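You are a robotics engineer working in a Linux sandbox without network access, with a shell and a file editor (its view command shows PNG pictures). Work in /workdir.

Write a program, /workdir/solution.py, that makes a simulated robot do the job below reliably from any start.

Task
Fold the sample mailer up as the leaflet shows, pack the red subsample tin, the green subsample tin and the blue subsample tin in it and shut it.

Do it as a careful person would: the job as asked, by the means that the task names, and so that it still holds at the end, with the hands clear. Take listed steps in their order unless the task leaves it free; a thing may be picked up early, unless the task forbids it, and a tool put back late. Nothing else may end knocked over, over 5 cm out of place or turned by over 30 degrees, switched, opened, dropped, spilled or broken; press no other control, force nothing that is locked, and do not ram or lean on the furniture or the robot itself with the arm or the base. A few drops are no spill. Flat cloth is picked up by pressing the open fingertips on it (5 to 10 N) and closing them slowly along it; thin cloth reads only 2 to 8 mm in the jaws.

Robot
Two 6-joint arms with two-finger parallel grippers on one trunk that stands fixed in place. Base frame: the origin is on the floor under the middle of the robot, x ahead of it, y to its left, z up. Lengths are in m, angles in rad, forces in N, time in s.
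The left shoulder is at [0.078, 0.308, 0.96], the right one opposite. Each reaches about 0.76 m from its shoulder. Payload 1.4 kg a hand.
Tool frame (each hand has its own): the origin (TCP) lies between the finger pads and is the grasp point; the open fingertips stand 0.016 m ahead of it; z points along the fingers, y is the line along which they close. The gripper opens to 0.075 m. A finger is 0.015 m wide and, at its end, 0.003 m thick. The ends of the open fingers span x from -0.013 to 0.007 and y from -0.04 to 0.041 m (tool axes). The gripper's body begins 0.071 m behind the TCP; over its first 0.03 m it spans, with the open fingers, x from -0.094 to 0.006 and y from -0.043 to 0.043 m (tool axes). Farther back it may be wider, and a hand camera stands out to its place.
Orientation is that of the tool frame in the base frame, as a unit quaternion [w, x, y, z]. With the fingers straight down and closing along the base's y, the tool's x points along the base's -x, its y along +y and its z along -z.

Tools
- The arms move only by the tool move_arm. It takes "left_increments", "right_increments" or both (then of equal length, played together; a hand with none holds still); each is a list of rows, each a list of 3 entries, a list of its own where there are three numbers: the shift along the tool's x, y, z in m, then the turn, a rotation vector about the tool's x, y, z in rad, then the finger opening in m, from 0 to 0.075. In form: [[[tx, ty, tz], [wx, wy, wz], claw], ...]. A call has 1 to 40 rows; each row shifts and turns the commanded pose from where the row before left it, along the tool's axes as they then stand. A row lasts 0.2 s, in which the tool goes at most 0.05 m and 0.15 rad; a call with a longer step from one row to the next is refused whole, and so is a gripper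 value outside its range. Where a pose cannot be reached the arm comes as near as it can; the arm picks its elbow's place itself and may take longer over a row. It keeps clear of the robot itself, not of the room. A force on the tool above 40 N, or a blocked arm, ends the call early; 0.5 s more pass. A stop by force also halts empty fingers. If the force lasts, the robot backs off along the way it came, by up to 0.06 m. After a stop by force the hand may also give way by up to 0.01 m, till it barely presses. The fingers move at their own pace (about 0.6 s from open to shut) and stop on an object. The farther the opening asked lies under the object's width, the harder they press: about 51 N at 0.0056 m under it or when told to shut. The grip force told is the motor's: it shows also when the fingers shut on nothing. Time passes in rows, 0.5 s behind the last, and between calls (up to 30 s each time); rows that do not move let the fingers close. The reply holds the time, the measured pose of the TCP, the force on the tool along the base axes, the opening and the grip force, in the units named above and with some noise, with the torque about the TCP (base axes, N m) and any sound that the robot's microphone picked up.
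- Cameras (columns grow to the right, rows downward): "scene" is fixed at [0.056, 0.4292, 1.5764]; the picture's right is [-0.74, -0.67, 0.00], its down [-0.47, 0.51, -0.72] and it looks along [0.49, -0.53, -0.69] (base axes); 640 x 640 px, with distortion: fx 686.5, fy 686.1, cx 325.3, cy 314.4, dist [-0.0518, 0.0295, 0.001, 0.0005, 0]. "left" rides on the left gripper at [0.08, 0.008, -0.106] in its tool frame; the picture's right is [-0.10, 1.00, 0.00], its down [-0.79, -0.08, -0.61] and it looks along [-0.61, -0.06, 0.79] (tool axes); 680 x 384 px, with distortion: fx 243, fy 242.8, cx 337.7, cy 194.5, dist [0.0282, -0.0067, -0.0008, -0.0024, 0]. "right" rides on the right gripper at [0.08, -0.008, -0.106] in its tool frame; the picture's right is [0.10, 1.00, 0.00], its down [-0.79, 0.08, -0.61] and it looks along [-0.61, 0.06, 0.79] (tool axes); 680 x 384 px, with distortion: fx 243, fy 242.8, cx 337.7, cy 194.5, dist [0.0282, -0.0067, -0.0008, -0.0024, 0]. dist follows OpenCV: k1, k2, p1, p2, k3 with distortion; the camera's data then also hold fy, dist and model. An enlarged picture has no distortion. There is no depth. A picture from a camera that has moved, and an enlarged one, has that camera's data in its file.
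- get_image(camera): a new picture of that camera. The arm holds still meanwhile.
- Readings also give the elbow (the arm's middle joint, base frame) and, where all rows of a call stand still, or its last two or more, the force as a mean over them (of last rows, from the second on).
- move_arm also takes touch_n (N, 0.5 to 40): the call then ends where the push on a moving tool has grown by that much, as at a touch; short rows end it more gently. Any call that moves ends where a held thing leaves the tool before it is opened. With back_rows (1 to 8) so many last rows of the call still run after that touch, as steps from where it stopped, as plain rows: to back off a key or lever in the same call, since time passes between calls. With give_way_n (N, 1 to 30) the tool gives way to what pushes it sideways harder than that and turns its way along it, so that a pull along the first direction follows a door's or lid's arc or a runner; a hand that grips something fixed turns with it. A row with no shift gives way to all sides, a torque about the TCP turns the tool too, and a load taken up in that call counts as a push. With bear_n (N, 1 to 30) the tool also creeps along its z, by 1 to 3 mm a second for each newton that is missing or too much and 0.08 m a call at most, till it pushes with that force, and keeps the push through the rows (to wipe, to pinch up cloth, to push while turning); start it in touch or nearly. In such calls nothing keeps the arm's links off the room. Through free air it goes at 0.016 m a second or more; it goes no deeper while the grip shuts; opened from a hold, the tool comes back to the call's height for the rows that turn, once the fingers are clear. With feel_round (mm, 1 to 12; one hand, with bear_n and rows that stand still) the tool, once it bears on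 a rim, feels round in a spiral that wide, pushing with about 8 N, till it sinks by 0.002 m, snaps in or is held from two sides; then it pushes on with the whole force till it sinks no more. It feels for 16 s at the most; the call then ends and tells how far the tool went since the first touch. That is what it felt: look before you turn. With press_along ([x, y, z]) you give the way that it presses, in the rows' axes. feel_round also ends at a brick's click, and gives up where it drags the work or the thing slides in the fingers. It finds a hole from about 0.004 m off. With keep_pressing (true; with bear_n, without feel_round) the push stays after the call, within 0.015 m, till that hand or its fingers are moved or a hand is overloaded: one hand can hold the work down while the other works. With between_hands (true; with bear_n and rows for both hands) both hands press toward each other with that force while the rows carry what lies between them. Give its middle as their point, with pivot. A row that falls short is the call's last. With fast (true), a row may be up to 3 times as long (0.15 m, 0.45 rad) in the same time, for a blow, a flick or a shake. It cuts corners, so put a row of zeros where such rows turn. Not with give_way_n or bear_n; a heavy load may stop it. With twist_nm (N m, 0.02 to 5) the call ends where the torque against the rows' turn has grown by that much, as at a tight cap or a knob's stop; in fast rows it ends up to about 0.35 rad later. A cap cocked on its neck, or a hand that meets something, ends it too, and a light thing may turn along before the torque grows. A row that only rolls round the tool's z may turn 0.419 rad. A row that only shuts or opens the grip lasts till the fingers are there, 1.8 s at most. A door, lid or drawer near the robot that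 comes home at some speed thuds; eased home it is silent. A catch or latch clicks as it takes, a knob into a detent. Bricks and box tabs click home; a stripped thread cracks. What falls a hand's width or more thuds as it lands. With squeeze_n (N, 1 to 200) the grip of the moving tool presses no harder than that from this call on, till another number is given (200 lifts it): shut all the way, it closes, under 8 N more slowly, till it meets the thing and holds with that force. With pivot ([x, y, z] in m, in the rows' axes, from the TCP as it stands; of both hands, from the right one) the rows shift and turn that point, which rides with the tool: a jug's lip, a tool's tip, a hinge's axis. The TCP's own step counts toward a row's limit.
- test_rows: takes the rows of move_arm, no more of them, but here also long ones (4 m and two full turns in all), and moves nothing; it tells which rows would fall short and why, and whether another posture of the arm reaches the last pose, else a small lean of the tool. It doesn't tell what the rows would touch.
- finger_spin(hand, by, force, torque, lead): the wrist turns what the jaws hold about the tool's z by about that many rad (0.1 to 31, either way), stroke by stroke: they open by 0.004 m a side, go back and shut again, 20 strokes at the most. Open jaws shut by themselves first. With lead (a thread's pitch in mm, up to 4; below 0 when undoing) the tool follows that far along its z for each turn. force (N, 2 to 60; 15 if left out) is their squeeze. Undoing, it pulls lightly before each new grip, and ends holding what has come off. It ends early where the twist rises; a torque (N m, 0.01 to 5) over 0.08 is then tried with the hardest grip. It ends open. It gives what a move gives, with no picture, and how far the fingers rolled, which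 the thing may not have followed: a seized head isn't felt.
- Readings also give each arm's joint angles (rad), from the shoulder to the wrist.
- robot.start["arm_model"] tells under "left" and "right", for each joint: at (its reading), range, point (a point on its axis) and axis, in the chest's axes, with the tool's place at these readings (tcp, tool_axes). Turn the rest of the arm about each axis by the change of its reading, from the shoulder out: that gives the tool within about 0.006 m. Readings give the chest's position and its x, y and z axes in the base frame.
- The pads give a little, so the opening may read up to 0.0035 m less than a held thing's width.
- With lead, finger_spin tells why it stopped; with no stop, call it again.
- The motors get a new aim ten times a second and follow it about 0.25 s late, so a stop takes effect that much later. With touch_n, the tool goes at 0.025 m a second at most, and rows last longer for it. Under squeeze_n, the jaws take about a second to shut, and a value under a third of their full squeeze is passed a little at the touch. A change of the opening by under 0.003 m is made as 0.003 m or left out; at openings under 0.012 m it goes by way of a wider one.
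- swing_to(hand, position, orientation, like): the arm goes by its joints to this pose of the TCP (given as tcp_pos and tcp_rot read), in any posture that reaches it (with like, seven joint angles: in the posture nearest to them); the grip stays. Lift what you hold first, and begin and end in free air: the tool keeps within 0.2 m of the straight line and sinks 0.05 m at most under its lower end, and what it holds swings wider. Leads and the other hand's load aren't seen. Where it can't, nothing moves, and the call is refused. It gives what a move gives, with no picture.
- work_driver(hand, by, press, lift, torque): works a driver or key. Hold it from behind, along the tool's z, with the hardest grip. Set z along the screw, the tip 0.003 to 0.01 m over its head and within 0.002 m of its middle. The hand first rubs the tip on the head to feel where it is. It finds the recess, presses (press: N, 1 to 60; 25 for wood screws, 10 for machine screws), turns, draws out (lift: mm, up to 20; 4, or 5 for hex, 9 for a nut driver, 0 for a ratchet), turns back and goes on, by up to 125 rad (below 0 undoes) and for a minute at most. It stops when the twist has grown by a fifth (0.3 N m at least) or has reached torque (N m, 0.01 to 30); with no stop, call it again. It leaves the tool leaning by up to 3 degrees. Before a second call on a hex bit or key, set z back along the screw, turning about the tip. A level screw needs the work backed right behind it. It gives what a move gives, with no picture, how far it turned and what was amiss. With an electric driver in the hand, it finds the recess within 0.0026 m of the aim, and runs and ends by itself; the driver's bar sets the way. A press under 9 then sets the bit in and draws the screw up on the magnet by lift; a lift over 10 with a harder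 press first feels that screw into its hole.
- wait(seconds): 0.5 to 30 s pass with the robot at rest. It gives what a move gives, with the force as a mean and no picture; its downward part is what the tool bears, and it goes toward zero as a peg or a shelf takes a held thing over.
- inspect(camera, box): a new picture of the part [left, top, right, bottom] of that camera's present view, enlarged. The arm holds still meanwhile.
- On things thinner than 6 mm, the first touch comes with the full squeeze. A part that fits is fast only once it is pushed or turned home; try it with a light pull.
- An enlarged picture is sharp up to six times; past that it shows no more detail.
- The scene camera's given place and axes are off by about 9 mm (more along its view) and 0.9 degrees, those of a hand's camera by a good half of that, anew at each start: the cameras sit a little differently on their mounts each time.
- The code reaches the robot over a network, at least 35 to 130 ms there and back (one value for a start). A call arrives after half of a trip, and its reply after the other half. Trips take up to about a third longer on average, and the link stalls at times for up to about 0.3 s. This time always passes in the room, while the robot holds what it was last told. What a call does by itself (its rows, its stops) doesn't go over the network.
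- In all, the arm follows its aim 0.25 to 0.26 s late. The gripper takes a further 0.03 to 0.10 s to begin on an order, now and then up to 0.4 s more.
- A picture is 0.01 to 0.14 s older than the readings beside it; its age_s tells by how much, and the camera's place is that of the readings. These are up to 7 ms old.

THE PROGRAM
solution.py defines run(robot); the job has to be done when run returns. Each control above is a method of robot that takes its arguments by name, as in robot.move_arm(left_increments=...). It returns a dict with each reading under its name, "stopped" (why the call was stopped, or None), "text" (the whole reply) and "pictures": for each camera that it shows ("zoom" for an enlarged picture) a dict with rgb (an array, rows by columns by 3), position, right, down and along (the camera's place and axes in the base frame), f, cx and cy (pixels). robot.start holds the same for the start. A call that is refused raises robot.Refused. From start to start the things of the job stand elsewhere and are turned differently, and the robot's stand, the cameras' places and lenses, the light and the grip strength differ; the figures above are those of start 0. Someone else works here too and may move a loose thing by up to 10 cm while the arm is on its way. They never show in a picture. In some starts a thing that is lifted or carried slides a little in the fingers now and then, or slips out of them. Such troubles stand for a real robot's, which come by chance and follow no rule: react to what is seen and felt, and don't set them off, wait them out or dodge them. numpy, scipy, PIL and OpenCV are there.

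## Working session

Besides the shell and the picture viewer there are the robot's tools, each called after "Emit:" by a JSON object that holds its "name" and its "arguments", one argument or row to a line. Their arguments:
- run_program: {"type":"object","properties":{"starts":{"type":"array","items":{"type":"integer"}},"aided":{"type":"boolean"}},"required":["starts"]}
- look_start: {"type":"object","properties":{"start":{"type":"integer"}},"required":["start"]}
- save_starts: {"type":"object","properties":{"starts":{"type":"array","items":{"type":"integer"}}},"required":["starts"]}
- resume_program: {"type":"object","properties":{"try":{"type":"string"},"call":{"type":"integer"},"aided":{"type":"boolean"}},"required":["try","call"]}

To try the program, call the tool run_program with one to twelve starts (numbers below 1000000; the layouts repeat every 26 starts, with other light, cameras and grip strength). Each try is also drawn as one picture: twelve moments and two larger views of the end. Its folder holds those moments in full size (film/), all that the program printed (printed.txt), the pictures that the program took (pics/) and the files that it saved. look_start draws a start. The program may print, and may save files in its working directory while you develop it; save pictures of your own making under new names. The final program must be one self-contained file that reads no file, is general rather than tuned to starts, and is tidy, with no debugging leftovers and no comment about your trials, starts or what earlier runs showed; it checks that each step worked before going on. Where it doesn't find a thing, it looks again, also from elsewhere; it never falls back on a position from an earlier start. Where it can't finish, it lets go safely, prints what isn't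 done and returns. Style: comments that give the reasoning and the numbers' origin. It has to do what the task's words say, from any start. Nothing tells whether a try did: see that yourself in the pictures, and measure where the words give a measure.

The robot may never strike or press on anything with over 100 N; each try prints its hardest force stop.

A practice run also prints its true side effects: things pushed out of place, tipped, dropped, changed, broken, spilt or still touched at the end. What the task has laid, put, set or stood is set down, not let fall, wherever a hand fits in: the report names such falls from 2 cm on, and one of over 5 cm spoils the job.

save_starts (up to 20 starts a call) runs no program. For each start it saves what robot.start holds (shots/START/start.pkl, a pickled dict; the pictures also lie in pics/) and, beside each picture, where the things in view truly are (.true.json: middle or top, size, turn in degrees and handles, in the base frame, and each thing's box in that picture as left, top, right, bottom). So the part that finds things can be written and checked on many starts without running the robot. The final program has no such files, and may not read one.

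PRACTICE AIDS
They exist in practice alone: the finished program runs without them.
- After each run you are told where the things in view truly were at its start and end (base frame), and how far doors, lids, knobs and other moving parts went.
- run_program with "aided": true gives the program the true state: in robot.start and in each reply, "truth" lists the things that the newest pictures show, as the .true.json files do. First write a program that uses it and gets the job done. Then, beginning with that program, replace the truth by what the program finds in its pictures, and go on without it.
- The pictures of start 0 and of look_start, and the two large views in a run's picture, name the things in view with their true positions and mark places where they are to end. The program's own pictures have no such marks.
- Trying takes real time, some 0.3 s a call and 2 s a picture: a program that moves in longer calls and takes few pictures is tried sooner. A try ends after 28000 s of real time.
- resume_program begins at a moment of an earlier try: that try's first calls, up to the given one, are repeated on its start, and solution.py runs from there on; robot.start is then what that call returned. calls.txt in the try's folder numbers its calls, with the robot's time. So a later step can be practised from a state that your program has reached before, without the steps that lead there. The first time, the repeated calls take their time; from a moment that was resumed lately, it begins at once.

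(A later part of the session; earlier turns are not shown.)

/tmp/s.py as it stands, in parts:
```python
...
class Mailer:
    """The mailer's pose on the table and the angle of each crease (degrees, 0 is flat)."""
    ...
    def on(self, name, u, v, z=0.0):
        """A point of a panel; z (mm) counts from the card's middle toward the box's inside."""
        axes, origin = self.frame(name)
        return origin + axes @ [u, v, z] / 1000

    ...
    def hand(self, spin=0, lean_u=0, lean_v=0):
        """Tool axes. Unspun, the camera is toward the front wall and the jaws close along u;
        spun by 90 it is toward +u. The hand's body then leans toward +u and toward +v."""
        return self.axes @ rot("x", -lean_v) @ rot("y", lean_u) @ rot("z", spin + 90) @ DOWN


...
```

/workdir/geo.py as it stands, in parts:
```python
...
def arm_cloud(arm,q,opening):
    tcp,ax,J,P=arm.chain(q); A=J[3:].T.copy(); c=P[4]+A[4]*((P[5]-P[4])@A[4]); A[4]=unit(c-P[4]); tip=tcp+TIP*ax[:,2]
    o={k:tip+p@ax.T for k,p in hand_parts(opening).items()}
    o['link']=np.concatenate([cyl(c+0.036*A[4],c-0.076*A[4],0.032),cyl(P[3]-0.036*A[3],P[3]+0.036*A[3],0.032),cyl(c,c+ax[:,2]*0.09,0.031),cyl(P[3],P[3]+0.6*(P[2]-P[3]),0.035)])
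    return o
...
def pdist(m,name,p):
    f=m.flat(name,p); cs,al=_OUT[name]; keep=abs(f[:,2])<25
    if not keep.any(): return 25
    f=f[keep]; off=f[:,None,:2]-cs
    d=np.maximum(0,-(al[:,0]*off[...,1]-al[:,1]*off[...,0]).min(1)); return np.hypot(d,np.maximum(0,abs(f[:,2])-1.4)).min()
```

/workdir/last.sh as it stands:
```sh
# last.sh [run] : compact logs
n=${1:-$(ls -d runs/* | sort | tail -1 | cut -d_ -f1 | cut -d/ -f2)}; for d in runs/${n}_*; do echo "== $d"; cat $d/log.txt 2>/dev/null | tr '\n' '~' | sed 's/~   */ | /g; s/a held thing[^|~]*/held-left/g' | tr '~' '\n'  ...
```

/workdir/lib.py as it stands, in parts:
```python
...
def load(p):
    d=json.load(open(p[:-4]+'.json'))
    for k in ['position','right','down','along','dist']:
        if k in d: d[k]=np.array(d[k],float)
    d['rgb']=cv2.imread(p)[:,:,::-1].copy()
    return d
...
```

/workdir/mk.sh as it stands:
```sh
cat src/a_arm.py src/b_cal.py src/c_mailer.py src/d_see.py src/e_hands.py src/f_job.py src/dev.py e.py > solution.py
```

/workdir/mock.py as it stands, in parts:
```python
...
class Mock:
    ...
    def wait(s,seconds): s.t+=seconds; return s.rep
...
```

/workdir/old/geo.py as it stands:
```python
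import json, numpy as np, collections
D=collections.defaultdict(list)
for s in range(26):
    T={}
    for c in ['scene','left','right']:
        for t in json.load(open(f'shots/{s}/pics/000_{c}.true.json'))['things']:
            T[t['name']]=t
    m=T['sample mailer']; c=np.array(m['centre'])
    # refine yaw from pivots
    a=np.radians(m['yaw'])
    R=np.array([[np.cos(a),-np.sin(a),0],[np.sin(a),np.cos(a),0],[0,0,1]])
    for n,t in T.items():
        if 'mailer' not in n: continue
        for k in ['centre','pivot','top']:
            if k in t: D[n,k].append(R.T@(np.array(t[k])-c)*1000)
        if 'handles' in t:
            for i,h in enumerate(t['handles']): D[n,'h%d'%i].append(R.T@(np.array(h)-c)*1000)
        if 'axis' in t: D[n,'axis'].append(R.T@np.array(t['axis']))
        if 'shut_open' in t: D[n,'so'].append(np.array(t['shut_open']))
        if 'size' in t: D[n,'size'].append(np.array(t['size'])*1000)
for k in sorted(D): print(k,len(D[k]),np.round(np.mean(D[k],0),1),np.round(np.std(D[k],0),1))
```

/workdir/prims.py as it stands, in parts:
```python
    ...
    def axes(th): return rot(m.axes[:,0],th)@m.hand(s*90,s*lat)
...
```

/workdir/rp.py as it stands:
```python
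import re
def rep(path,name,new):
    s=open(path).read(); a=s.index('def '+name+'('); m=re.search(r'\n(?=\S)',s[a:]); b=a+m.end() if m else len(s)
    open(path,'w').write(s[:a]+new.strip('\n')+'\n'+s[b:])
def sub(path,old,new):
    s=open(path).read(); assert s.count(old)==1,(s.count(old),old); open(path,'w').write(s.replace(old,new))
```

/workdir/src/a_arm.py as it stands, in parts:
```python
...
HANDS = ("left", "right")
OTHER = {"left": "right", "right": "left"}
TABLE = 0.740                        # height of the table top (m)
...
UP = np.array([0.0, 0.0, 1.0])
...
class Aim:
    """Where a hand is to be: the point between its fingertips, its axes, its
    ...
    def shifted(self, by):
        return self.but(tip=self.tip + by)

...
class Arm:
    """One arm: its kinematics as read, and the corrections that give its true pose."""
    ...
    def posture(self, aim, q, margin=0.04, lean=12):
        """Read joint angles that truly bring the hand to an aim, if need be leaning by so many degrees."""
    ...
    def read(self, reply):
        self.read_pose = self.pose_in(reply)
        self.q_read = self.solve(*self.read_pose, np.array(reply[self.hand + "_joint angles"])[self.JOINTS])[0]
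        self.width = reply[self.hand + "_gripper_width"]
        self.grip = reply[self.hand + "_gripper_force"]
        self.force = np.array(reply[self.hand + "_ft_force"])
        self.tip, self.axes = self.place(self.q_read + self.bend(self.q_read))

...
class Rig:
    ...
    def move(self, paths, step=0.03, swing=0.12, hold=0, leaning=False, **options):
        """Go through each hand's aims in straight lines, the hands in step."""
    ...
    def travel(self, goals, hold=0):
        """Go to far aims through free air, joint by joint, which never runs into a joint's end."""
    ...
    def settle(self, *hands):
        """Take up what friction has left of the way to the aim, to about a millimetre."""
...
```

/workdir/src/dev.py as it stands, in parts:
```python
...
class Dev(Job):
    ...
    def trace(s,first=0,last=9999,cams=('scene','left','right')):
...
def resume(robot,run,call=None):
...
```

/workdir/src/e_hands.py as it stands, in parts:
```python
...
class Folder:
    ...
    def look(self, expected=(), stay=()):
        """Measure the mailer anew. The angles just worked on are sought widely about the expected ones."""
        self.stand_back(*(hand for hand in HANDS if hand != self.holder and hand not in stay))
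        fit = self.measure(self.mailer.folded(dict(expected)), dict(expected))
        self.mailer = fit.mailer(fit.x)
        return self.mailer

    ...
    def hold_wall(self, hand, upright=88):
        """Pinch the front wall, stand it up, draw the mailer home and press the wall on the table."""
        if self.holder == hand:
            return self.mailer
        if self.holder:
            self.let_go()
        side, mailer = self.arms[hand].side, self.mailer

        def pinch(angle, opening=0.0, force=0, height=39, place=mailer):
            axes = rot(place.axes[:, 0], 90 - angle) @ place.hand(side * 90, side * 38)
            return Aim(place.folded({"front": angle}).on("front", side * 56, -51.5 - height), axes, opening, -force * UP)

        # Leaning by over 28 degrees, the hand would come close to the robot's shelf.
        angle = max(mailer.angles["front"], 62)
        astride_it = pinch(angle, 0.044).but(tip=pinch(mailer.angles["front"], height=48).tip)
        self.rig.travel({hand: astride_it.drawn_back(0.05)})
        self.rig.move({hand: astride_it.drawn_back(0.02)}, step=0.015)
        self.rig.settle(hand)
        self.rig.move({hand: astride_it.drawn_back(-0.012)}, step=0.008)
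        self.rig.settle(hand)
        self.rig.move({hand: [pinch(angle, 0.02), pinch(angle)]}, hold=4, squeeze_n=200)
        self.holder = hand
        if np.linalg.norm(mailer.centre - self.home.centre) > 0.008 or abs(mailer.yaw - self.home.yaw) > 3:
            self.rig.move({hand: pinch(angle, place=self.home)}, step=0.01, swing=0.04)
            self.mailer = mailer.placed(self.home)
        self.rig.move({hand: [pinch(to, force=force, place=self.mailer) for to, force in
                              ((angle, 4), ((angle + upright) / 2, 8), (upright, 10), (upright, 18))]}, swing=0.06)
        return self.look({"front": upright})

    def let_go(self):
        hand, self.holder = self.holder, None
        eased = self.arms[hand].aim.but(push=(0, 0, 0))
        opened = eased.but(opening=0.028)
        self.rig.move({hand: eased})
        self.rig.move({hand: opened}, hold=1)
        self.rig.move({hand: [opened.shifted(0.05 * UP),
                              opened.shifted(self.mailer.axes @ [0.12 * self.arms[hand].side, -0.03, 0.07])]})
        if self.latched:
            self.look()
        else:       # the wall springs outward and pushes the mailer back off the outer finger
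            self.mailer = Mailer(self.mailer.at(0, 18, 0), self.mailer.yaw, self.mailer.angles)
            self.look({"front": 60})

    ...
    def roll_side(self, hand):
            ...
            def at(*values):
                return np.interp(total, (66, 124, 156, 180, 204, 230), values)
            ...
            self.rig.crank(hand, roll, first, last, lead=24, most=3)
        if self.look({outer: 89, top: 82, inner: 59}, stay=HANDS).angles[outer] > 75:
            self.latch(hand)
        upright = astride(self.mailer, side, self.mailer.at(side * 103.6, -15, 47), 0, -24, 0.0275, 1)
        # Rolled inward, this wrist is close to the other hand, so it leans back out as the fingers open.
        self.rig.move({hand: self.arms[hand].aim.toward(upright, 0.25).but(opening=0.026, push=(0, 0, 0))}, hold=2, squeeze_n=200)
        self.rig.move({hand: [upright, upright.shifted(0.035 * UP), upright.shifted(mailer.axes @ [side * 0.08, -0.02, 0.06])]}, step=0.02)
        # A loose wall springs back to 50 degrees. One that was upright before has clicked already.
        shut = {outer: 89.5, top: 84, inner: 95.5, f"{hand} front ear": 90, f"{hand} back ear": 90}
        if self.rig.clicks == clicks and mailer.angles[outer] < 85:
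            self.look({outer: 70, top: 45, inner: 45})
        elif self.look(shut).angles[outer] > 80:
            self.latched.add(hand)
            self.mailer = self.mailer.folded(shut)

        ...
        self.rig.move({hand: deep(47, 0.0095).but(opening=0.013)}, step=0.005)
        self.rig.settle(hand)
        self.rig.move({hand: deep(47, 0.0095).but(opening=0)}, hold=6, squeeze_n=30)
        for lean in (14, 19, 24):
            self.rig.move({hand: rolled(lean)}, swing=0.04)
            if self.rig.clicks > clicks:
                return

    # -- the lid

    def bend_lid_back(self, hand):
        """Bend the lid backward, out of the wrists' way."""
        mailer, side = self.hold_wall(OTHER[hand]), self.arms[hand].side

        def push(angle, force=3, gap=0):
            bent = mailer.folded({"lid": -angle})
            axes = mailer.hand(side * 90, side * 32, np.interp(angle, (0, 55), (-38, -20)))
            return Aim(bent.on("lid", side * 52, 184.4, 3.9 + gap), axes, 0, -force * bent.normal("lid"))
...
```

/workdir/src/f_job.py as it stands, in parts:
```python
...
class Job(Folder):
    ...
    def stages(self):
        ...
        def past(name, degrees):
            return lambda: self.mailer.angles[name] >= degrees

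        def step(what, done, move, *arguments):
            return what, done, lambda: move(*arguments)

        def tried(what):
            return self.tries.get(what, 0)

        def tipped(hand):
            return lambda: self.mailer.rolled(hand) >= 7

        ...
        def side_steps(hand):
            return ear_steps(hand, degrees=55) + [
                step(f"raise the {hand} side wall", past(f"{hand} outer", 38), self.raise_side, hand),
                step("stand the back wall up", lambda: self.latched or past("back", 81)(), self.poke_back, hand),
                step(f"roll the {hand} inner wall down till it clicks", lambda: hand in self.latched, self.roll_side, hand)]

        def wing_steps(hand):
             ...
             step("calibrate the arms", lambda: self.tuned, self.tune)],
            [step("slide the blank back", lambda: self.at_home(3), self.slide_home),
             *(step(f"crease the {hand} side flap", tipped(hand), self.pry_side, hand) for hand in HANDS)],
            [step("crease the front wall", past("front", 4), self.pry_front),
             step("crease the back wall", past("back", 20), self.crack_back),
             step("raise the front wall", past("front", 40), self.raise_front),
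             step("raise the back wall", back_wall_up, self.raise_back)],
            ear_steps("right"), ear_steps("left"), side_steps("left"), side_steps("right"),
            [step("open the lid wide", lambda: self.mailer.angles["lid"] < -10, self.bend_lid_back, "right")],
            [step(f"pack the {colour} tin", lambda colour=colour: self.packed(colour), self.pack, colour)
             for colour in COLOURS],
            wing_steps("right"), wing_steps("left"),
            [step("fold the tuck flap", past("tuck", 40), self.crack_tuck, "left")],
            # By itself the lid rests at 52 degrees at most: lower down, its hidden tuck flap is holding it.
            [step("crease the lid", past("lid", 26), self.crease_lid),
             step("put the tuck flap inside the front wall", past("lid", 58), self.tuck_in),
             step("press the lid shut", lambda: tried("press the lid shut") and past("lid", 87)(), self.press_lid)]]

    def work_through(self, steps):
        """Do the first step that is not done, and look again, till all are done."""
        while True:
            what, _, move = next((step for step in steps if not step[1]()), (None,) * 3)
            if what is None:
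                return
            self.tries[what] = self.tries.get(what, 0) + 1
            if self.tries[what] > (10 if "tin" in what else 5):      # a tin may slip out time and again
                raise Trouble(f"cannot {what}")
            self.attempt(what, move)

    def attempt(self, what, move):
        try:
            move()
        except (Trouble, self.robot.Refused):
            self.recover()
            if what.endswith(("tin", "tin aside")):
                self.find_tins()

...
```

```bash
cd /workdir && python3 - <<'E'
from rp import sub
sub('src/e_hands.py','''    # -- the lid
''','''    def press_rim(self, hand):
        """Press a side wall's narrow top flat: rolling leaves its inner edge up to 15 degrees high."""
        mailer, side = self.hold_wall(OTHER[hand]), self.arms[hand].side

        def press(gap, force=0):
            return Aim(mailer.at(side * 87, -8, 61 + gap), mailer.hand(side * 90, -side * 8, -8), 0, -force * UP)

        beside = press(45).shifted(0.07 * side * mailer.axes[:, 0])
        self.rig.travel({hand: beside})
        self.rig.move({hand: [press(25), press(6)]}, step=0.015)
        self.rig.settle(hand)
        self.rig.move({hand: [press(0), press(0, 14)]}, step=0.005)
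        self.robot.wait(seconds=6)
        self.rig.move({hand: [press(0), press(25), beside]})
        self.look()

    # -- the lid
''')
sub('src/f_job.py','''lambda: hand in self.latched, self.roll_side, hand)]
''','''lambda: hand in self.latched, self.roll_side, hand),
                once(f"press the {hand} wall's top flat", self.press_rim, hand)]
''')
sub('src/f_job.py','''        def tipped(hand):''','''        def once(what, move, *arguments, done=lambda: True):
            return step(what, lambda: tried(what) and done(), move, *arguments)

        def tipped(hand):''')
sub('src/f_job.py','''step("press the lid shut", lambda: tried("press the lid shut") and past("lid", 87)(), self.press_lid)]]''','''once("press the lid shut", self.press_lid, done=past("lid", 87))]]''')
sub('src/f_job.py','''(10 if "tin" in what else 5)''','''(10 if "tin" in what else 7)''')
E
echo 'def run(robot):
    begin(robot).go()' > e.py; sh mk.sh; python3 mock.py 0,15 c | grep -E "ok|rim|:  "; grep -n "open the lid" runs/128_start41/log.txt
cat > e.py <<'E'
def run(robot):
    job=resume(robot,'128_start41')
    job.trace(2,4,('left','right'))
    job.attempt('x',lambda:job.press_rim('right'))
    job.hold_wall('right'); job.count=0
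    job.attempt('x',lambda:job.press_rim('left'))
E
sh mk.sh
```

```text
0 ok calls 469 time 1043 rows 3348 pics 102
    press_rim>press_rim:l LR 4
    press_rim>press_rim/travel:r tuck 9
    press_rim>press_rim:r LR 4
    press_rim>stand_back/travel:r tuck 9
15 ok calls 450 time 1007 rows 3224 pics 98
    press_rim>press_rim:l LR 4
    press_rim>press_rim/travel:r tuck 8
    press_rim>press_rim:r LR 4
    press_rim>stand_back/travel:r tuck 7
57:466 open the lid wide
```

```bash
cd /workdir && cat > /tmp/t.py <<'E'
import pickle
exec(''.join(open(f'/workdir/src/{n}.py').read() for n in ('a_arm','b_cal','c_mailer','d_see'))); exec(open('/workdir/geo.py').read())
from scipy.spatial import cKDTree
st=pickle.load(open('/workdir/shots/11/start.pkl','rb')); AR={h:Arm(st,h) for h in HANDS}
for x in (.42,.448):
  m=Mailer([x,-.03,TABLE],-96,dict(front=88,back=90,lid=3))
  for hand in HANDS:
    A,B=AR[hand],AR[OTHER[hand]]; s=A.side
    hold=Aim(m.on('front',-s*56,-51.5-39),m.hand(-s*90,-s*38),0); C=np.concatenate(list(arm_cloud(B,B.posture(hold,B.q),0).values())); T=cKDTree(C); row=[]
    for spin in (90,70,50):
      for lu,lv in ((-8,-8),(-8,-18),(-4,-8),(0,-8)):
        a=Aim(m.at(s*87,-8,61),m.hand(s*spin,s*lu,lv),0)
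        try: q=A.posture(a,A.q,lean=1)
        except OutOfReach: row.append('x'); continue
        al=np.concatenate(list(arm_cloud(A,q,0).values()))
        row.append(f'{spin},{lu},{lv}:{T.query(al)[0].min()*1000:.0f}/{min(pdist(m,n,al) for n in ("lid","tuck",hand+" wing")):.0f}')
    print(x,hand,*row)
E
python3 /tmp/t.py
```

```text
0.42 left 90,-8,-8:4/6 90,-8,-18:3/41 90,-4,-8:3/12 90,0,-8:7/17 70,-8,-8:2/0 70,-8,-18:2/0 70,-4,-8:2/0 70,0,-8:4/0 50,-8,-8:9/0 50,-8,-18:4/0 50,-4,-8:12/0 50,0,-8:16/0
0.42 right 90,-8,-8:4/8 90,-8,-18:3/25 90,-4,-8:3/14 90,0,-8:8/18 70,-8,-8:2/0 70,-8,-18:1/0 70,-4,-8:2/0 70,0,-8:4/0 50,-8,-8:8/0 50,-8,-18:5/0 50,-4,-8:12/0 50,0,-8:16/0
0.448 left 90,-8,-8:4/6 90,-8,-18:3/42 90,-4,-8:3/13 90,0,-8:7/17 70,-8,-8:3/0 70,-8,-18:2/0 70,-4,-8:2/0 70,0,-8:4/0 50,-8,-8:9/0 50,-8,-18:4/0 50,-4,-8:12/0 50,0,-8:16/0
0.448 right 90,-8,-8:4/9 90,-8,-18:3/25 90,-4,-8:3/12 90,0,-8:8/18 70,-8,-8:2/0 70,-8,-18:1/0 70,-4,-8:2/0 70,0,-8:4/0 50,-8,-8:8/0 50,-8,-18:5/0 50,-4,-8:12/0 50,0,-8:16/0
```

```bash
cd /workdir && grep -n -B1 "self.let_go()" src/*.py | grep -c "if self.holder" ; python3 - <<'E'
from rp import sub
import re
for f in ('src/e_hands.py','src/f_job.py'):
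    s=open(f).read(); s=s.replace('        if self.holder:\n            self.let_go()\n','        self.let_go()\n'); open(f,'w').write(s)
sub('src/e_hands.py','''    def let_go(self):
''','''    def let_go(self):
        """Take the holding hand, if any, off the front wall."""
        if not self.holder:
            return
''')
sub('src/e_hands.py','''        mailer, side = self.hold_wall(OTHER[hand]), self.arms[hand].side

        def press(gap, force=0):
            return Aim(mailer.at(side * 87, -8, 61 + gap), mailer.hand(side * 90, -side * 8, -8), 0, -force * UP)
''','''        self.let_go()
        mailer, side = self.mailer, self.arms[hand].side

        def press(gap, force=0):
            return Aim(mailer.at(side * 87, -8, 61 + gap), mailer.hand(side * 90, -side * 8, -10), 0, -force * UP)
''')
sub('src/f_job.py',''', self.roll_side, hand),
                once(f"press the {hand} wall's top flat", self.press_rim, hand)]
''',''', self.roll_side, hand)]
''')
sub('src/f_job.py','''self.bend_lid_back, "right")],''','''self.bend_lid_back, "right"),
             *(once(f"press the {hand} wall's top flat", self.press_rim, hand) for hand in HANDS)],''')
E
echo 'def run(robot):
    begin(robot).go()' > e.py; sh mk.sh; python3 mock.py 0,15 c | grep -E "ok|rim|:  "; grep -n -A3 "open the lid" runs/128_start41/log.txt
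cat > e.py <<'E'
def run(robot):
    job=resume(robot,'128_start41')
    job.let_go(); job.trace(2,4,('left','right'))
    for h in HANDS:
        job.count=0; job.attempt('x',lambda:job.press_rim(h))
E
sh mk.sh
```

```text
3
0 ok calls 469 time 1043 rows 3349 pics 102
15 ok calls 450 time 1007 rows 3226 pics 98
57:466 open the lid wide
58-   475 M-8,-4,0 l=-22 riw=96   
59-475 pack the red tin
60-   481 M-4,-3,-1    
```

Emit:
{"name": "resume_program", "arguments": {
  "try": "128_start41",
  "call": 475,
  "aided": true
}}

```text
start 41: the program ran to its end; ended at 925 s after 38 calls; force stops 0; side effects: none; picture: runs/131_start41/film.png
truly, at the start (base frame, m): sample mailer middle [0.427, -0.042, 0.741], turned -97.0 degrees; subsample tin middle [0.498, 0.216, 0.749], turned -120.0 degrees; sample mailer inside top [0.431, -0.042, 0.743], turned -97.0 degrees; subsample tin middle [0.609, 0.157, 0.749], turned -179.0 degrees; subsample tin middle [0.563, -0.313, 0.749], turned -100.0 degrees; sample mailer right front ear middle [0.336, -0.144, 0.741], turned to -0.0 degrees (shut 90.0, open 0.0); sample mailer left front ear middle [0.361, 0.079, 0.741], turned to -0.0 degrees (shut 90.0, open 0.0); sample mailer front wall middle [0.347, -0.032, 0.741], turned to 0.0 degrees (shut 90.0, open 0.0); sample mailer right outer wall middle [0.413, -0.163, 0.741], turned to -0.0 degrees (shut 90.0, open 0.0); sample mailer right wall top middle [0.409, -0.195, 0.741], turned to -0.0 degrees (shut 90.0, open 0.0); sample mailer right inner wall middle [0.406, -0.227, 0.741], turned to -0.0 degrees (shut 90.0, open 0.0); sample mailer left wall top middle [0.445, 0.112, 0.741], turned to -0.0 degrees (shut 90.0, open 0.0); sample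 mailer left outer wall middle [0.441, 0.08, 0.741], turned to -0.0 degrees (shut 90.0, open 0.0); sample mailer left inner wall middle [0.448, 0.144, 0.741], turned to -0.0 degrees (shut 90.0, open 0.0); sample mailer right back ear middle [0.493, -0.162, 0.741], turned to 0.0 degrees (shut 90.0, open 0.0); sample mailer left back ear middle [0.518, 0.061, 0.741], turned to 0.0 degrees (shut 90.0, open 0.0)
truly, at the end (base frame, m): sample mailer middle [0.416, -0.026, 0.742], turned -97.0 degrees; subsample tin middle [0.588, 0.259, 0.749], turned -113.0 degrees; sample mailer inside top [0.42, -0.026, 0.743], turned -97.0 degrees; subsample tin middle [0.563, -0.313, 0.749], turned -100.0 degrees; sample mailer right lid wing middle [0.476, -0.136, 0.845], turned to -5.2 degrees (shut 90.0, open 0.0); sample mailer right wall top middle [0.405, -0.115, 0.799], turned to 95.0 degrees (shut 90.0, open 0.0); sample mailer left wall top middle [0.426, 0.064, 0.799], turned to 93.7 degrees (shut 90.0, open 0.0); sample mailer left lid wing middle [0.498, 0.068, 0.846], turned to 0.3 degrees (shut 90.0, open 0.0); sample mailer right outer wall middle [0.405, -0.118, 0.771], turned to 89.5 degrees (shut 90.0, open 0.0); sample mailer right front ear middle [0.376, -0.112, 0.769], turned to 89.4 degrees (shut 90.0, open 0.0); sample mailer left outer wall middle [0.427, 0.067, 0.771], turned to 89.5 degrees (shut 90.0, open 0.0); sample mailer right inner wall middle [0.405, -0.112, 0.771], turned to 84.8 degrees (shut 90.0, open 0.0); sample mailer left inner wall middle [0.426, 0.06, 0.771], turned to 85.5 degrees (shut 90.0, open 0.0); sample mailer left back ear middle [0.455, 0.06, 0.769], turned to 89.4 degrees (shut 90.0, open 0.0); sample mailer front wall middle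 [0.364, -0.019, 0.77], turned to 89.4 degrees (shut 90.0, open 0.0); sample mailer tuck flap middle [0.514, -0.037, 0.916], turned to -0.0 degrees (shut 90.0, open 0.0)
truly, parts that move: sample mailer right front ear turns from 90 (shut) to 0 (open) degrees: -0 at the start, -0 to 134.9 on the way, 89.4 at the end; sample mailer left front ear turns from 90 (shut) to 0 (open) degrees: -0 at the start, -0 to 139.1 on the way, 89.4 at the end; sample mailer front wall turns from 90 (shut) to 0 (open) degrees: 0 at the start, 0 to 98.7 on the way, 89.4 at the end; sample mailer right outer wall turns from 90 (shut) to 0 (open) degrees: -0 at the start, -0.1 to 90.4 on the way, 89.5 at the end; sample mailer right wall top turns from 90 (shut) to 0 (open) degrees: -0 at the start, -1.1 to 95.1 on the way, 95 at the end; sample mailer right inner wall turns from 90 (shut) to 0 (open) degrees: -0 at the start, -0 to 111.2 on the way, 84.8 at the end; sample mailer left wall top turns from 90 (shut) to 0 (open) degrees: -0 at the start, -0.7 to 95.1 on the way, 93.7 at the end; sample mailer left outer wall turns from 90 (shut) to 0 (open) degrees: -0 at the start, -0.1 to 90.5 on the way, 89.5 at the end
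```

```bash
cd /workdir && sh last.sh 131 900
```

```text
== runs/131_start41
   481 M-4,-1,-1    
481 x
#2 Lpress l[ 1 -2 -3] M-1,0,0 lwt=77 liw=102 rwt=82
#3 Lpress l[ 4 1 -2] M-1,0,0 lwt=95 liw=85
#4 Lpress l[ 0 0 -2] M-2,0,0  | 497 M-5,-2,-1    
497 x
#2 Lpress r[ 1 0 -1] M-1,0,0 riw=98
#3 Lpress r[-1 2 1] M-1,0,0 rwt=95 riw=85
#4 Lpress r[-3 1 -1] M0,1,0  | 513 M-4,-2,-1    
```

```bash
cd /workdir && python3 - <<'E'
from rp import sub
sub('src/e_hands.py','mailer.hand(side * 90, -side * 8, -10), 0, -force * UP)','mailer.hand(side * 90, -side * 5, -10), 0, -force * UP)')
sub('src/e_hands.py','shut = {outer: 89.5, top: 84, inner: 95.5,','shut = {outer: 89.5, top: 88, inner: 91.5,')
E
cat src/b_cal.py
```

```text
# ---------------------------------------------------------------- pictures

class View:
    """A picture with its camera's place and axes (columns: right, down, along)."""

    def __init__(self, picture):
        self.picture, self.size = picture, np.array(picture["rgb"].shape[1::-1])
        self.place = np.array(picture["position"], float)
        self.axes = Rotation.from_matrix(np.array([picture[k] for k in ("right", "down", "along")]).T).as_matrix()

    def project(self, points, place=None, axes=None):
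        """Pixels of points, and whether the picture shows them."""
        pic = self.picture
        local = (points - (self.place if place is None else place)) @ (self.axes if axes is None else axes)
        depth = np.maximum(local[..., 2], 0.2 * np.linalg.norm(local, axis=-1))     # what lies behind goes far aside
        x, y = local[..., 0] / depth, local[..., 1] / depth
        if "dist" in pic:
            k1, k2, p1, p2, k3 = pic["dist"]
            r2 = np.minimum(x * x + y * y, 3)       # the lens model holds to the picture's corners only
            gain = 1 + r2 * (k1 + r2 * (k2 + r2 * k3))
            x, y = x * gain + 2 * p1 * x * y + p2 * (r2 + 2 * x * x), y * gain + p1 * (r2 + 2 * y * y) + 2 * p2 * x * y
        pixels = np.stack([pic["cx"] + pic["f"] * x, pic["cy"] + pic.get("fy", pic["f"]) * y], -1)
        return pixels, ((pixels > 3) & (pixels < self.size - 4)).all(-1)

    def rays(self, pixels):
        """The directions in which pixels look, scaled to a depth of 1."""
        pic = self.picture
        lens = np.array([[pic["f"], 0, pic["cx"]], [0, pic.get("fy", pic["f"]), pic["cy"]], [0, 0, 1]])
        flat = cv2.undistortPoints(np.r_[pixels, [[0.0, 0.0]]][:, None], lens, np.array(pic.get("dist", [0.0] * 4)))
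        return np.c_[flat[:-1, 0], np.ones(len(pixels))] @ self.axes.T

    def box_round(self, points):
        """The part of the picture, of its own shape and at least a fifth as wide, that frames these points."""
        pixels = np.clip(self.project(points.reshape(-1, 3))[0], 0, self.size)
        first, last = pixels.min(0), pixels.max(0)
        half = np.clip(((last - first) / self.size).max() + 0.04, 0.2, 0.99) * self.size / 2
        middle = np.clip((first + last) / 2, half, self.size - 1 - half)
        return np.r_[middle - half, middle + half].astype(int).tolist()

    def colours(self):
        """The picture with its grain smoothed away."""
        return cv2.GaussianBlur(self.picture["rgb"].astype(np.float32), (0, 0), 0.7)

    def sample(self, pixels):
        pixels = pixels.astype(np.float32)
        return cv2.remap(self.colours(), pixels[..., 0], pixels[..., 1], cv2.INTER_LINEAR, borderMode=cv2.BORDER_REPLICATE)


# Straight cut edges of the flat blank's right half (mm), card on their left hand.
FLAT_EDGES = [[(10.7, -109.3), (90, -109.3)],
              [(91, -107.3), (112.5, -105.7), (136.7, -91.5), (136.7, -58.5)],
              [(137, -52.7), (151.8, -52.7)], [(153, -48.5), (213.7, -46), (213.7, -10)],
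              [(213.7, 10), (213.7, 46), (153, 48.5)], [(151.8, 52.7), (137, 52.7)],
              [(136.7, 58.5), (136.7, 91.5), (112.5, 105.7), (100, 106.6)],
              [(106.4, 123.6), (115.4, 132.1), (130.2, 154.2), (130.2, 185.7), (83, 201.7)],
              [(76.7, 210), (76.7, 238)], [(55, 260), (0, 260)],
              [(84, -11), (84, 11)], [(88.7, 11), (88.7, -11)]]
CARD = 0.0028       # thickness of the card (m)


def edge_points(lines, spacing=4.0):
    """Points along polylines and their mirror images, with the outward normals (mm)."""
    points, normals = [], []
    for line in lines:
        for a, b in zip(np.array(line[:-1], float), np.array(line[1:], float)):
            length, along = np.linalg.norm(b - a), unit(b - a)
            count = max(1, int((length - 3) / spacing))
            for share in (np.arange(count) + 0.5) / count:
                points.append(a + along * (1.5 + share * (length - 3)))
                normals.append((along[1], -along[0]))
    return [np.r_[a, np.array(a) * [-1, 1]] for a in (points, normals)]


def locate_camera(view, centre, yaw, guess):
    """Correct a camera's pose until the flat blank's edges lie on those in its picture.

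    Returns the shift and turn, their information matrix and the count of edge points that agree.
    """
    points, normals = edge_points(FLAT_EDGES)
    frame = rot("z", yaw)
    points = np.c_[points / 1000, np.full(len(points), CARD)] @ frame.T + centre
    normals = np.c_[normals, np.zeros(len(normals))] @ frame.T
    x = guess.copy()
    prior = np.diag(np.r_[[0.02] * 3, [0.08] * 3] ** -2.0)

    def shown(where, x):
        return view.project(where, view.place + x[:3], turn(x[3:]) @ view.axes)

    for reach in (24, 16, 10, 6, 4, 3, 3):
        # Where the cut face shows, the edge is as vague as that face is wide.
        sight = view.place + x[:3] - points
        face = np.clip((sight * normals).sum(1) / sight[:, 2], 0, 9)
        where = points - np.outer(face > 0, UP * CARD / 2)
        pixels, good = shown(where, x)
        tangent = unit(shown(where + 1e-4 * np.cross(UP, normals), x)[0] - pixels + 1e-12)
        across = tangent[:, ::-1] * [1, -1]
        scale = ((shown(where + 1e-3 * normals, x)[0] - pixels) * across).sum(1)
        across *= np.sign(scale)[:, None]
        offsets = np.arange(-reach - 2, reach + 2.01, 0.5)
        colour = view.sample(pixels[:, None] + offsets[:, None] * across[:, None])
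        bright, brown = colour.sum(2), colour[..., 0] - colour[..., 2]
        hand = (bright < 150) & (brown < 0.07 * bright + 3)
        hand = cv2.dilate(hand.astype(np.uint8), np.ones((1, 11))) > 0
        fall = (brown[:, :-4] - brown[:, 4:]) * ~hand[:, 2:-2] * (brown > 0.1 * bright)[:, :-4]
        fall = fall * np.exp(-0.5 * (offsets[2:-2] / (1.2 * reach)) ** 2)
        peak, each = fall[:, 1:-1].argmax(1) + 1, np.arange(len(fall))
        a, b, c = (fall[each, peak + i] for i in (-1, 0, 1))
        found = offsets[2:-2][peak] + 0.25 * (a - c) / np.minimum(a - 2 * b + c, -1e-6)
        good &= (b > 10) & (b >= a) & (b >= c)
        jacobian = np.stack([((shown(where, x + d)[0] - pixels) * across).sum(1) for d in np.eye(6) * 1e-5], 1) / 1e-5
        sigma = np.hypot(0.3, 0.7 * face * np.abs(scale))
        coarse, change = reach / 4 * (reach > 3), np.zeros(6)
        for _ in range(8):
            miss = found - jacobian @ change
            weight = 0.3 * good / (sigma ** 2 + coarse ** 2 / 2) / (1 + (miss / np.hypot(2 * sigma, coarse)) ** 2) ** 2
            information = jacobian.T @ (jacobian * weight[:, None])
            change = np.linalg.solve(information + prior, jacobian.T @ (weight * found) - prior @ x)
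        x += change
    return x, information + prior, int((good & (np.abs(found - jacobian @ change) < 2.5 * sigma)).sum())


class Sight:
    """A hand camera's picture with the state of its arm."""

    def __init__(self, arm, picture, read_pose, hulls=()):
        self.arm, self.q = arm, arm.q_read + arm.bend(arm.q_read) - arm.cal[:6]
        self.view, (tcp, axes) = View(picture), read_pose
        self.mount = axes.T @ (self.view.place - tcp) - [0, 0, TIP], axes.T @ self.view.axes
        self.update()
        self.free = np.ones(self.view.size[::-1], np.uint8)     # where these convex hulls hide nothing
        for hull in hulls:
            cv2.fillConvexPoly(self.free, cv2.convexHull(self.view.project(hull)[0].astype(np.int32)), 0)

    def update(self):
        """Put the view where the arm's present calibration says it was."""
        cal = self.arm.cal
        self.tip, axes = self.arm.place(self.q + cal[:6])
        self.view.place = self.tip + axes @ (self.mount[0] + cal[6:9])
        self.view.axes = axes @ turn(cal[9:12]) @ self.mount[1]


def calibration_slopes(arm, q, mount):
    """How the camera's pose, taken about the fingertips, changes with the 18 calibration values."""
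    tcp, axes, jacobian, _ = arm.chain(q)
    slopes = np.zeros((6, 18))
    slopes[:, :6] = jacobian
    slopes[:3, :6] -= skew(TIP * axes[:, 2]) @ jacobian[3:]
    slopes[:3, 6:9] = slopes[3:, 9:12] = axes
    slopes[:3, 9:12] = skew(axes @ mount) @ axes
    slopes[:3, 12:15] = slopes[3:, 15:] = np.eye(3)
    slopes[:3, 15:] = -skew(tcp + TIP * axes[:, 2] - arm.foot)
    return slopes


POSE_NOISE = np.r_[[0.0005] * 3, [0.0017] * 3]      # what the arm model leaves unexplained (m, rad)


def calibrate(arms, batches):
    """Fit both arms' calibration and the blank's poses to camera poses measured against the blank.

    Each batch is a dict of the blank's centre and yaw while it lay still, and the sights of it.
    """
    size = 36 + 3 * len(batches)
    prior = np.r_[CAL_SPREAD, CAL_SPREAD, [0.05, 0.05, 0.2] * len(batches)] ** -2.0
    for _ in range(6):
        normal = np.diag(prior)
        right_side = -prior * np.r_[arms["left"].cal, arms["right"].cal, np.zeros(size - 36)]
        for number, batch in enumerate(batches):
            frame = rot("z", batch["yaw"])
            for sight in batch["sights"]:
                sight.update()
                arm, lever = sight.arm, sight.tip - sight.view.place
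                spin = rotvec(frame @ sight.seen[1] @ sight.view.axes.T)
                miss = np.r_[frame @ sight.seen[0] + batch["centre"] - sight.view.place + np.cross(spin, lever), spin]
                slopes = np.zeros((6, size))
                first = 18 * HANDS.index(arm.hand)
                slopes[:, first:first + 18] = calibration_slopes(arm, sight.q + arm.cal[:6], sight.mount[0])
                first = 36 + 3 * number
                slopes[0, first] = slopes[1, first + 1] = slopes[5, first + 2] = -1
                slopes[:3, first + 2] = -np.cross(UP, sight.tip - batch["centre"])
                carry = np.block([[np.eye(3), -skew(lever)], [np.zeros((3, 3)), np.eye(3)]])
                weight = np.linalg.inv(carry @ sight.spread @ carry.T + np.diag(POSE_NOISE ** 2))
                sight.miss = math.sqrt(miss @ weight @ miss / 6)
                weight /= 1 + (sight.miss / 3) ** 2
                normal += slopes.T @ weight @ slopes
                right_side += slopes.T @ weight @ miss
        change = np.linalg.solve(normal, right_side)
        arms["left"].cal += change[:18]
        arms["right"].cal += change[18:36]
        for batch, (dx, dy, spin) in zip(batches, change[36:].reshape(-1, 3)):
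            batch["centre"] = batch["centre"] + [dx, dy, 0]
            batch["yaw"] += math.degrees(spin)
    for arm in arms.values():
        arm.tip, arm.axes = arm.place(arm.q_read + arm.bend(arm.q_read))
        arm.aim = Aim(*arm.place(arm.q + arm.bend(arm.q)), arm.aim.opening)


def measure_against_blank(sight, blank, rough):
    """Measure where a camera is against the flat blank, which it seems to see at the rough pose.

    Returns where the blank lies if the camera is as reckoned, or None if its outline is not found.
    """
    view, spin = sight.view, rot("z", blank.yaw - rough.yaw)
    guess = np.r_[blank.centre + spin @ (view.place - rough.centre) - view.place, rotvec(spin)]
    # What seems a shift of the blank is as likely a tilt of the camera.
    ray = rough.at(*MIDDLE) - view.place
    guesses = guess, np.r_[0, 0, 0, np.cross(unit(ray), unit(blank.at(*MIDDLE) - view.place))], np.zeros(6)
    x, information, count = max((locate_camera(view, blank.centre, blank.yaw, guess) for guess in guesses),
                                key=lambda fit: fit[2])
    if count < 70:
        return None
    sight.seen = blank.axes.T @ (view.place + x[:3] - blank.centre), blank.axes.T @ turn(x[3:]) @ view.axes
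    sight.spread = np.linalg.inv(information)
    return view.place - view.axes @ sight.seen[1].T @ sight.seen[0]


CAMERA_AT = np.array([0.08, 0, -0.122])     # the hand camera, from the fingertips, in tool axes (m)
CAMERA_LOOKS = np.array([-0.61, 0, 0.79])


def calibration_aims(arm, target, count, taken, lowest):
    """Poses that look at the target and between them tell most about the arm's calibration."""
    random = np.random.default_rng(len(taken))
    candidates = []
    for _ in range(600):
        axes = (rot("x", arm.side * random.uniform(-10, 45)) @ rot("y", random.uniform(-35, 25))
                @ rot("z", arm.side * random.uniform(-50, 120)) @ DOWN)
        looks = axes @ CAMERA_LOOKS
        if looks[2] > -0.5:
            continue
        camera = target + np.r_[random.uniform(-0.09, 0.09, 2), 0] - looks * random.uniform(0.2, 0.36)
        aim = Aim(camera - axes @ CAMERA_AT, axes, 0.0)
        # Stay ahead of the robot's own shelf, above the tins and on this arm's side.
        if not (TABLE + lowest < aim.tip[2] < TABLE + lowest + 0.1 and camera[2] > TABLE + 0.1
                and camera[0] > 0.25 and aim.tip[0] > 0.25 and arm.side * aim.tip[1] < 0.08
                and max(camera[1], aim.tip[1]) < 0.34):
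            continue
        try:
            q = arm.posture(aim, arm.q, 0.12, lean=0.5)
        except OutOfReach:
            continue
        candidates.append((aim, q, calibration_slopes(arm, q, CAMERA_AT) / POSE_NOISE[:, None]))
        if len(candidates) == 60:
            break
    known = np.diag(CAL_SPREAD ** -2.0)
    for q in taken:
        slopes = calibration_slopes(arm, q, CAMERA_AT) / POSE_NOISE[:, None]
        known += slopes.T @ slopes
    chosen = []
    while candidates and len(chosen) < count:
        chosen.append(candidates.pop(int(np.argmax([np.linalg.slogdet(known + s.T @ s)[1] for _, _, s in candidates]))))
        known += chosen[-1][2].T @ chosen[-1][2]
    return [aim for aim, q, _ in sorted(chosen, key=lambda candidate: arm.side * -candidate[1][5])]
```

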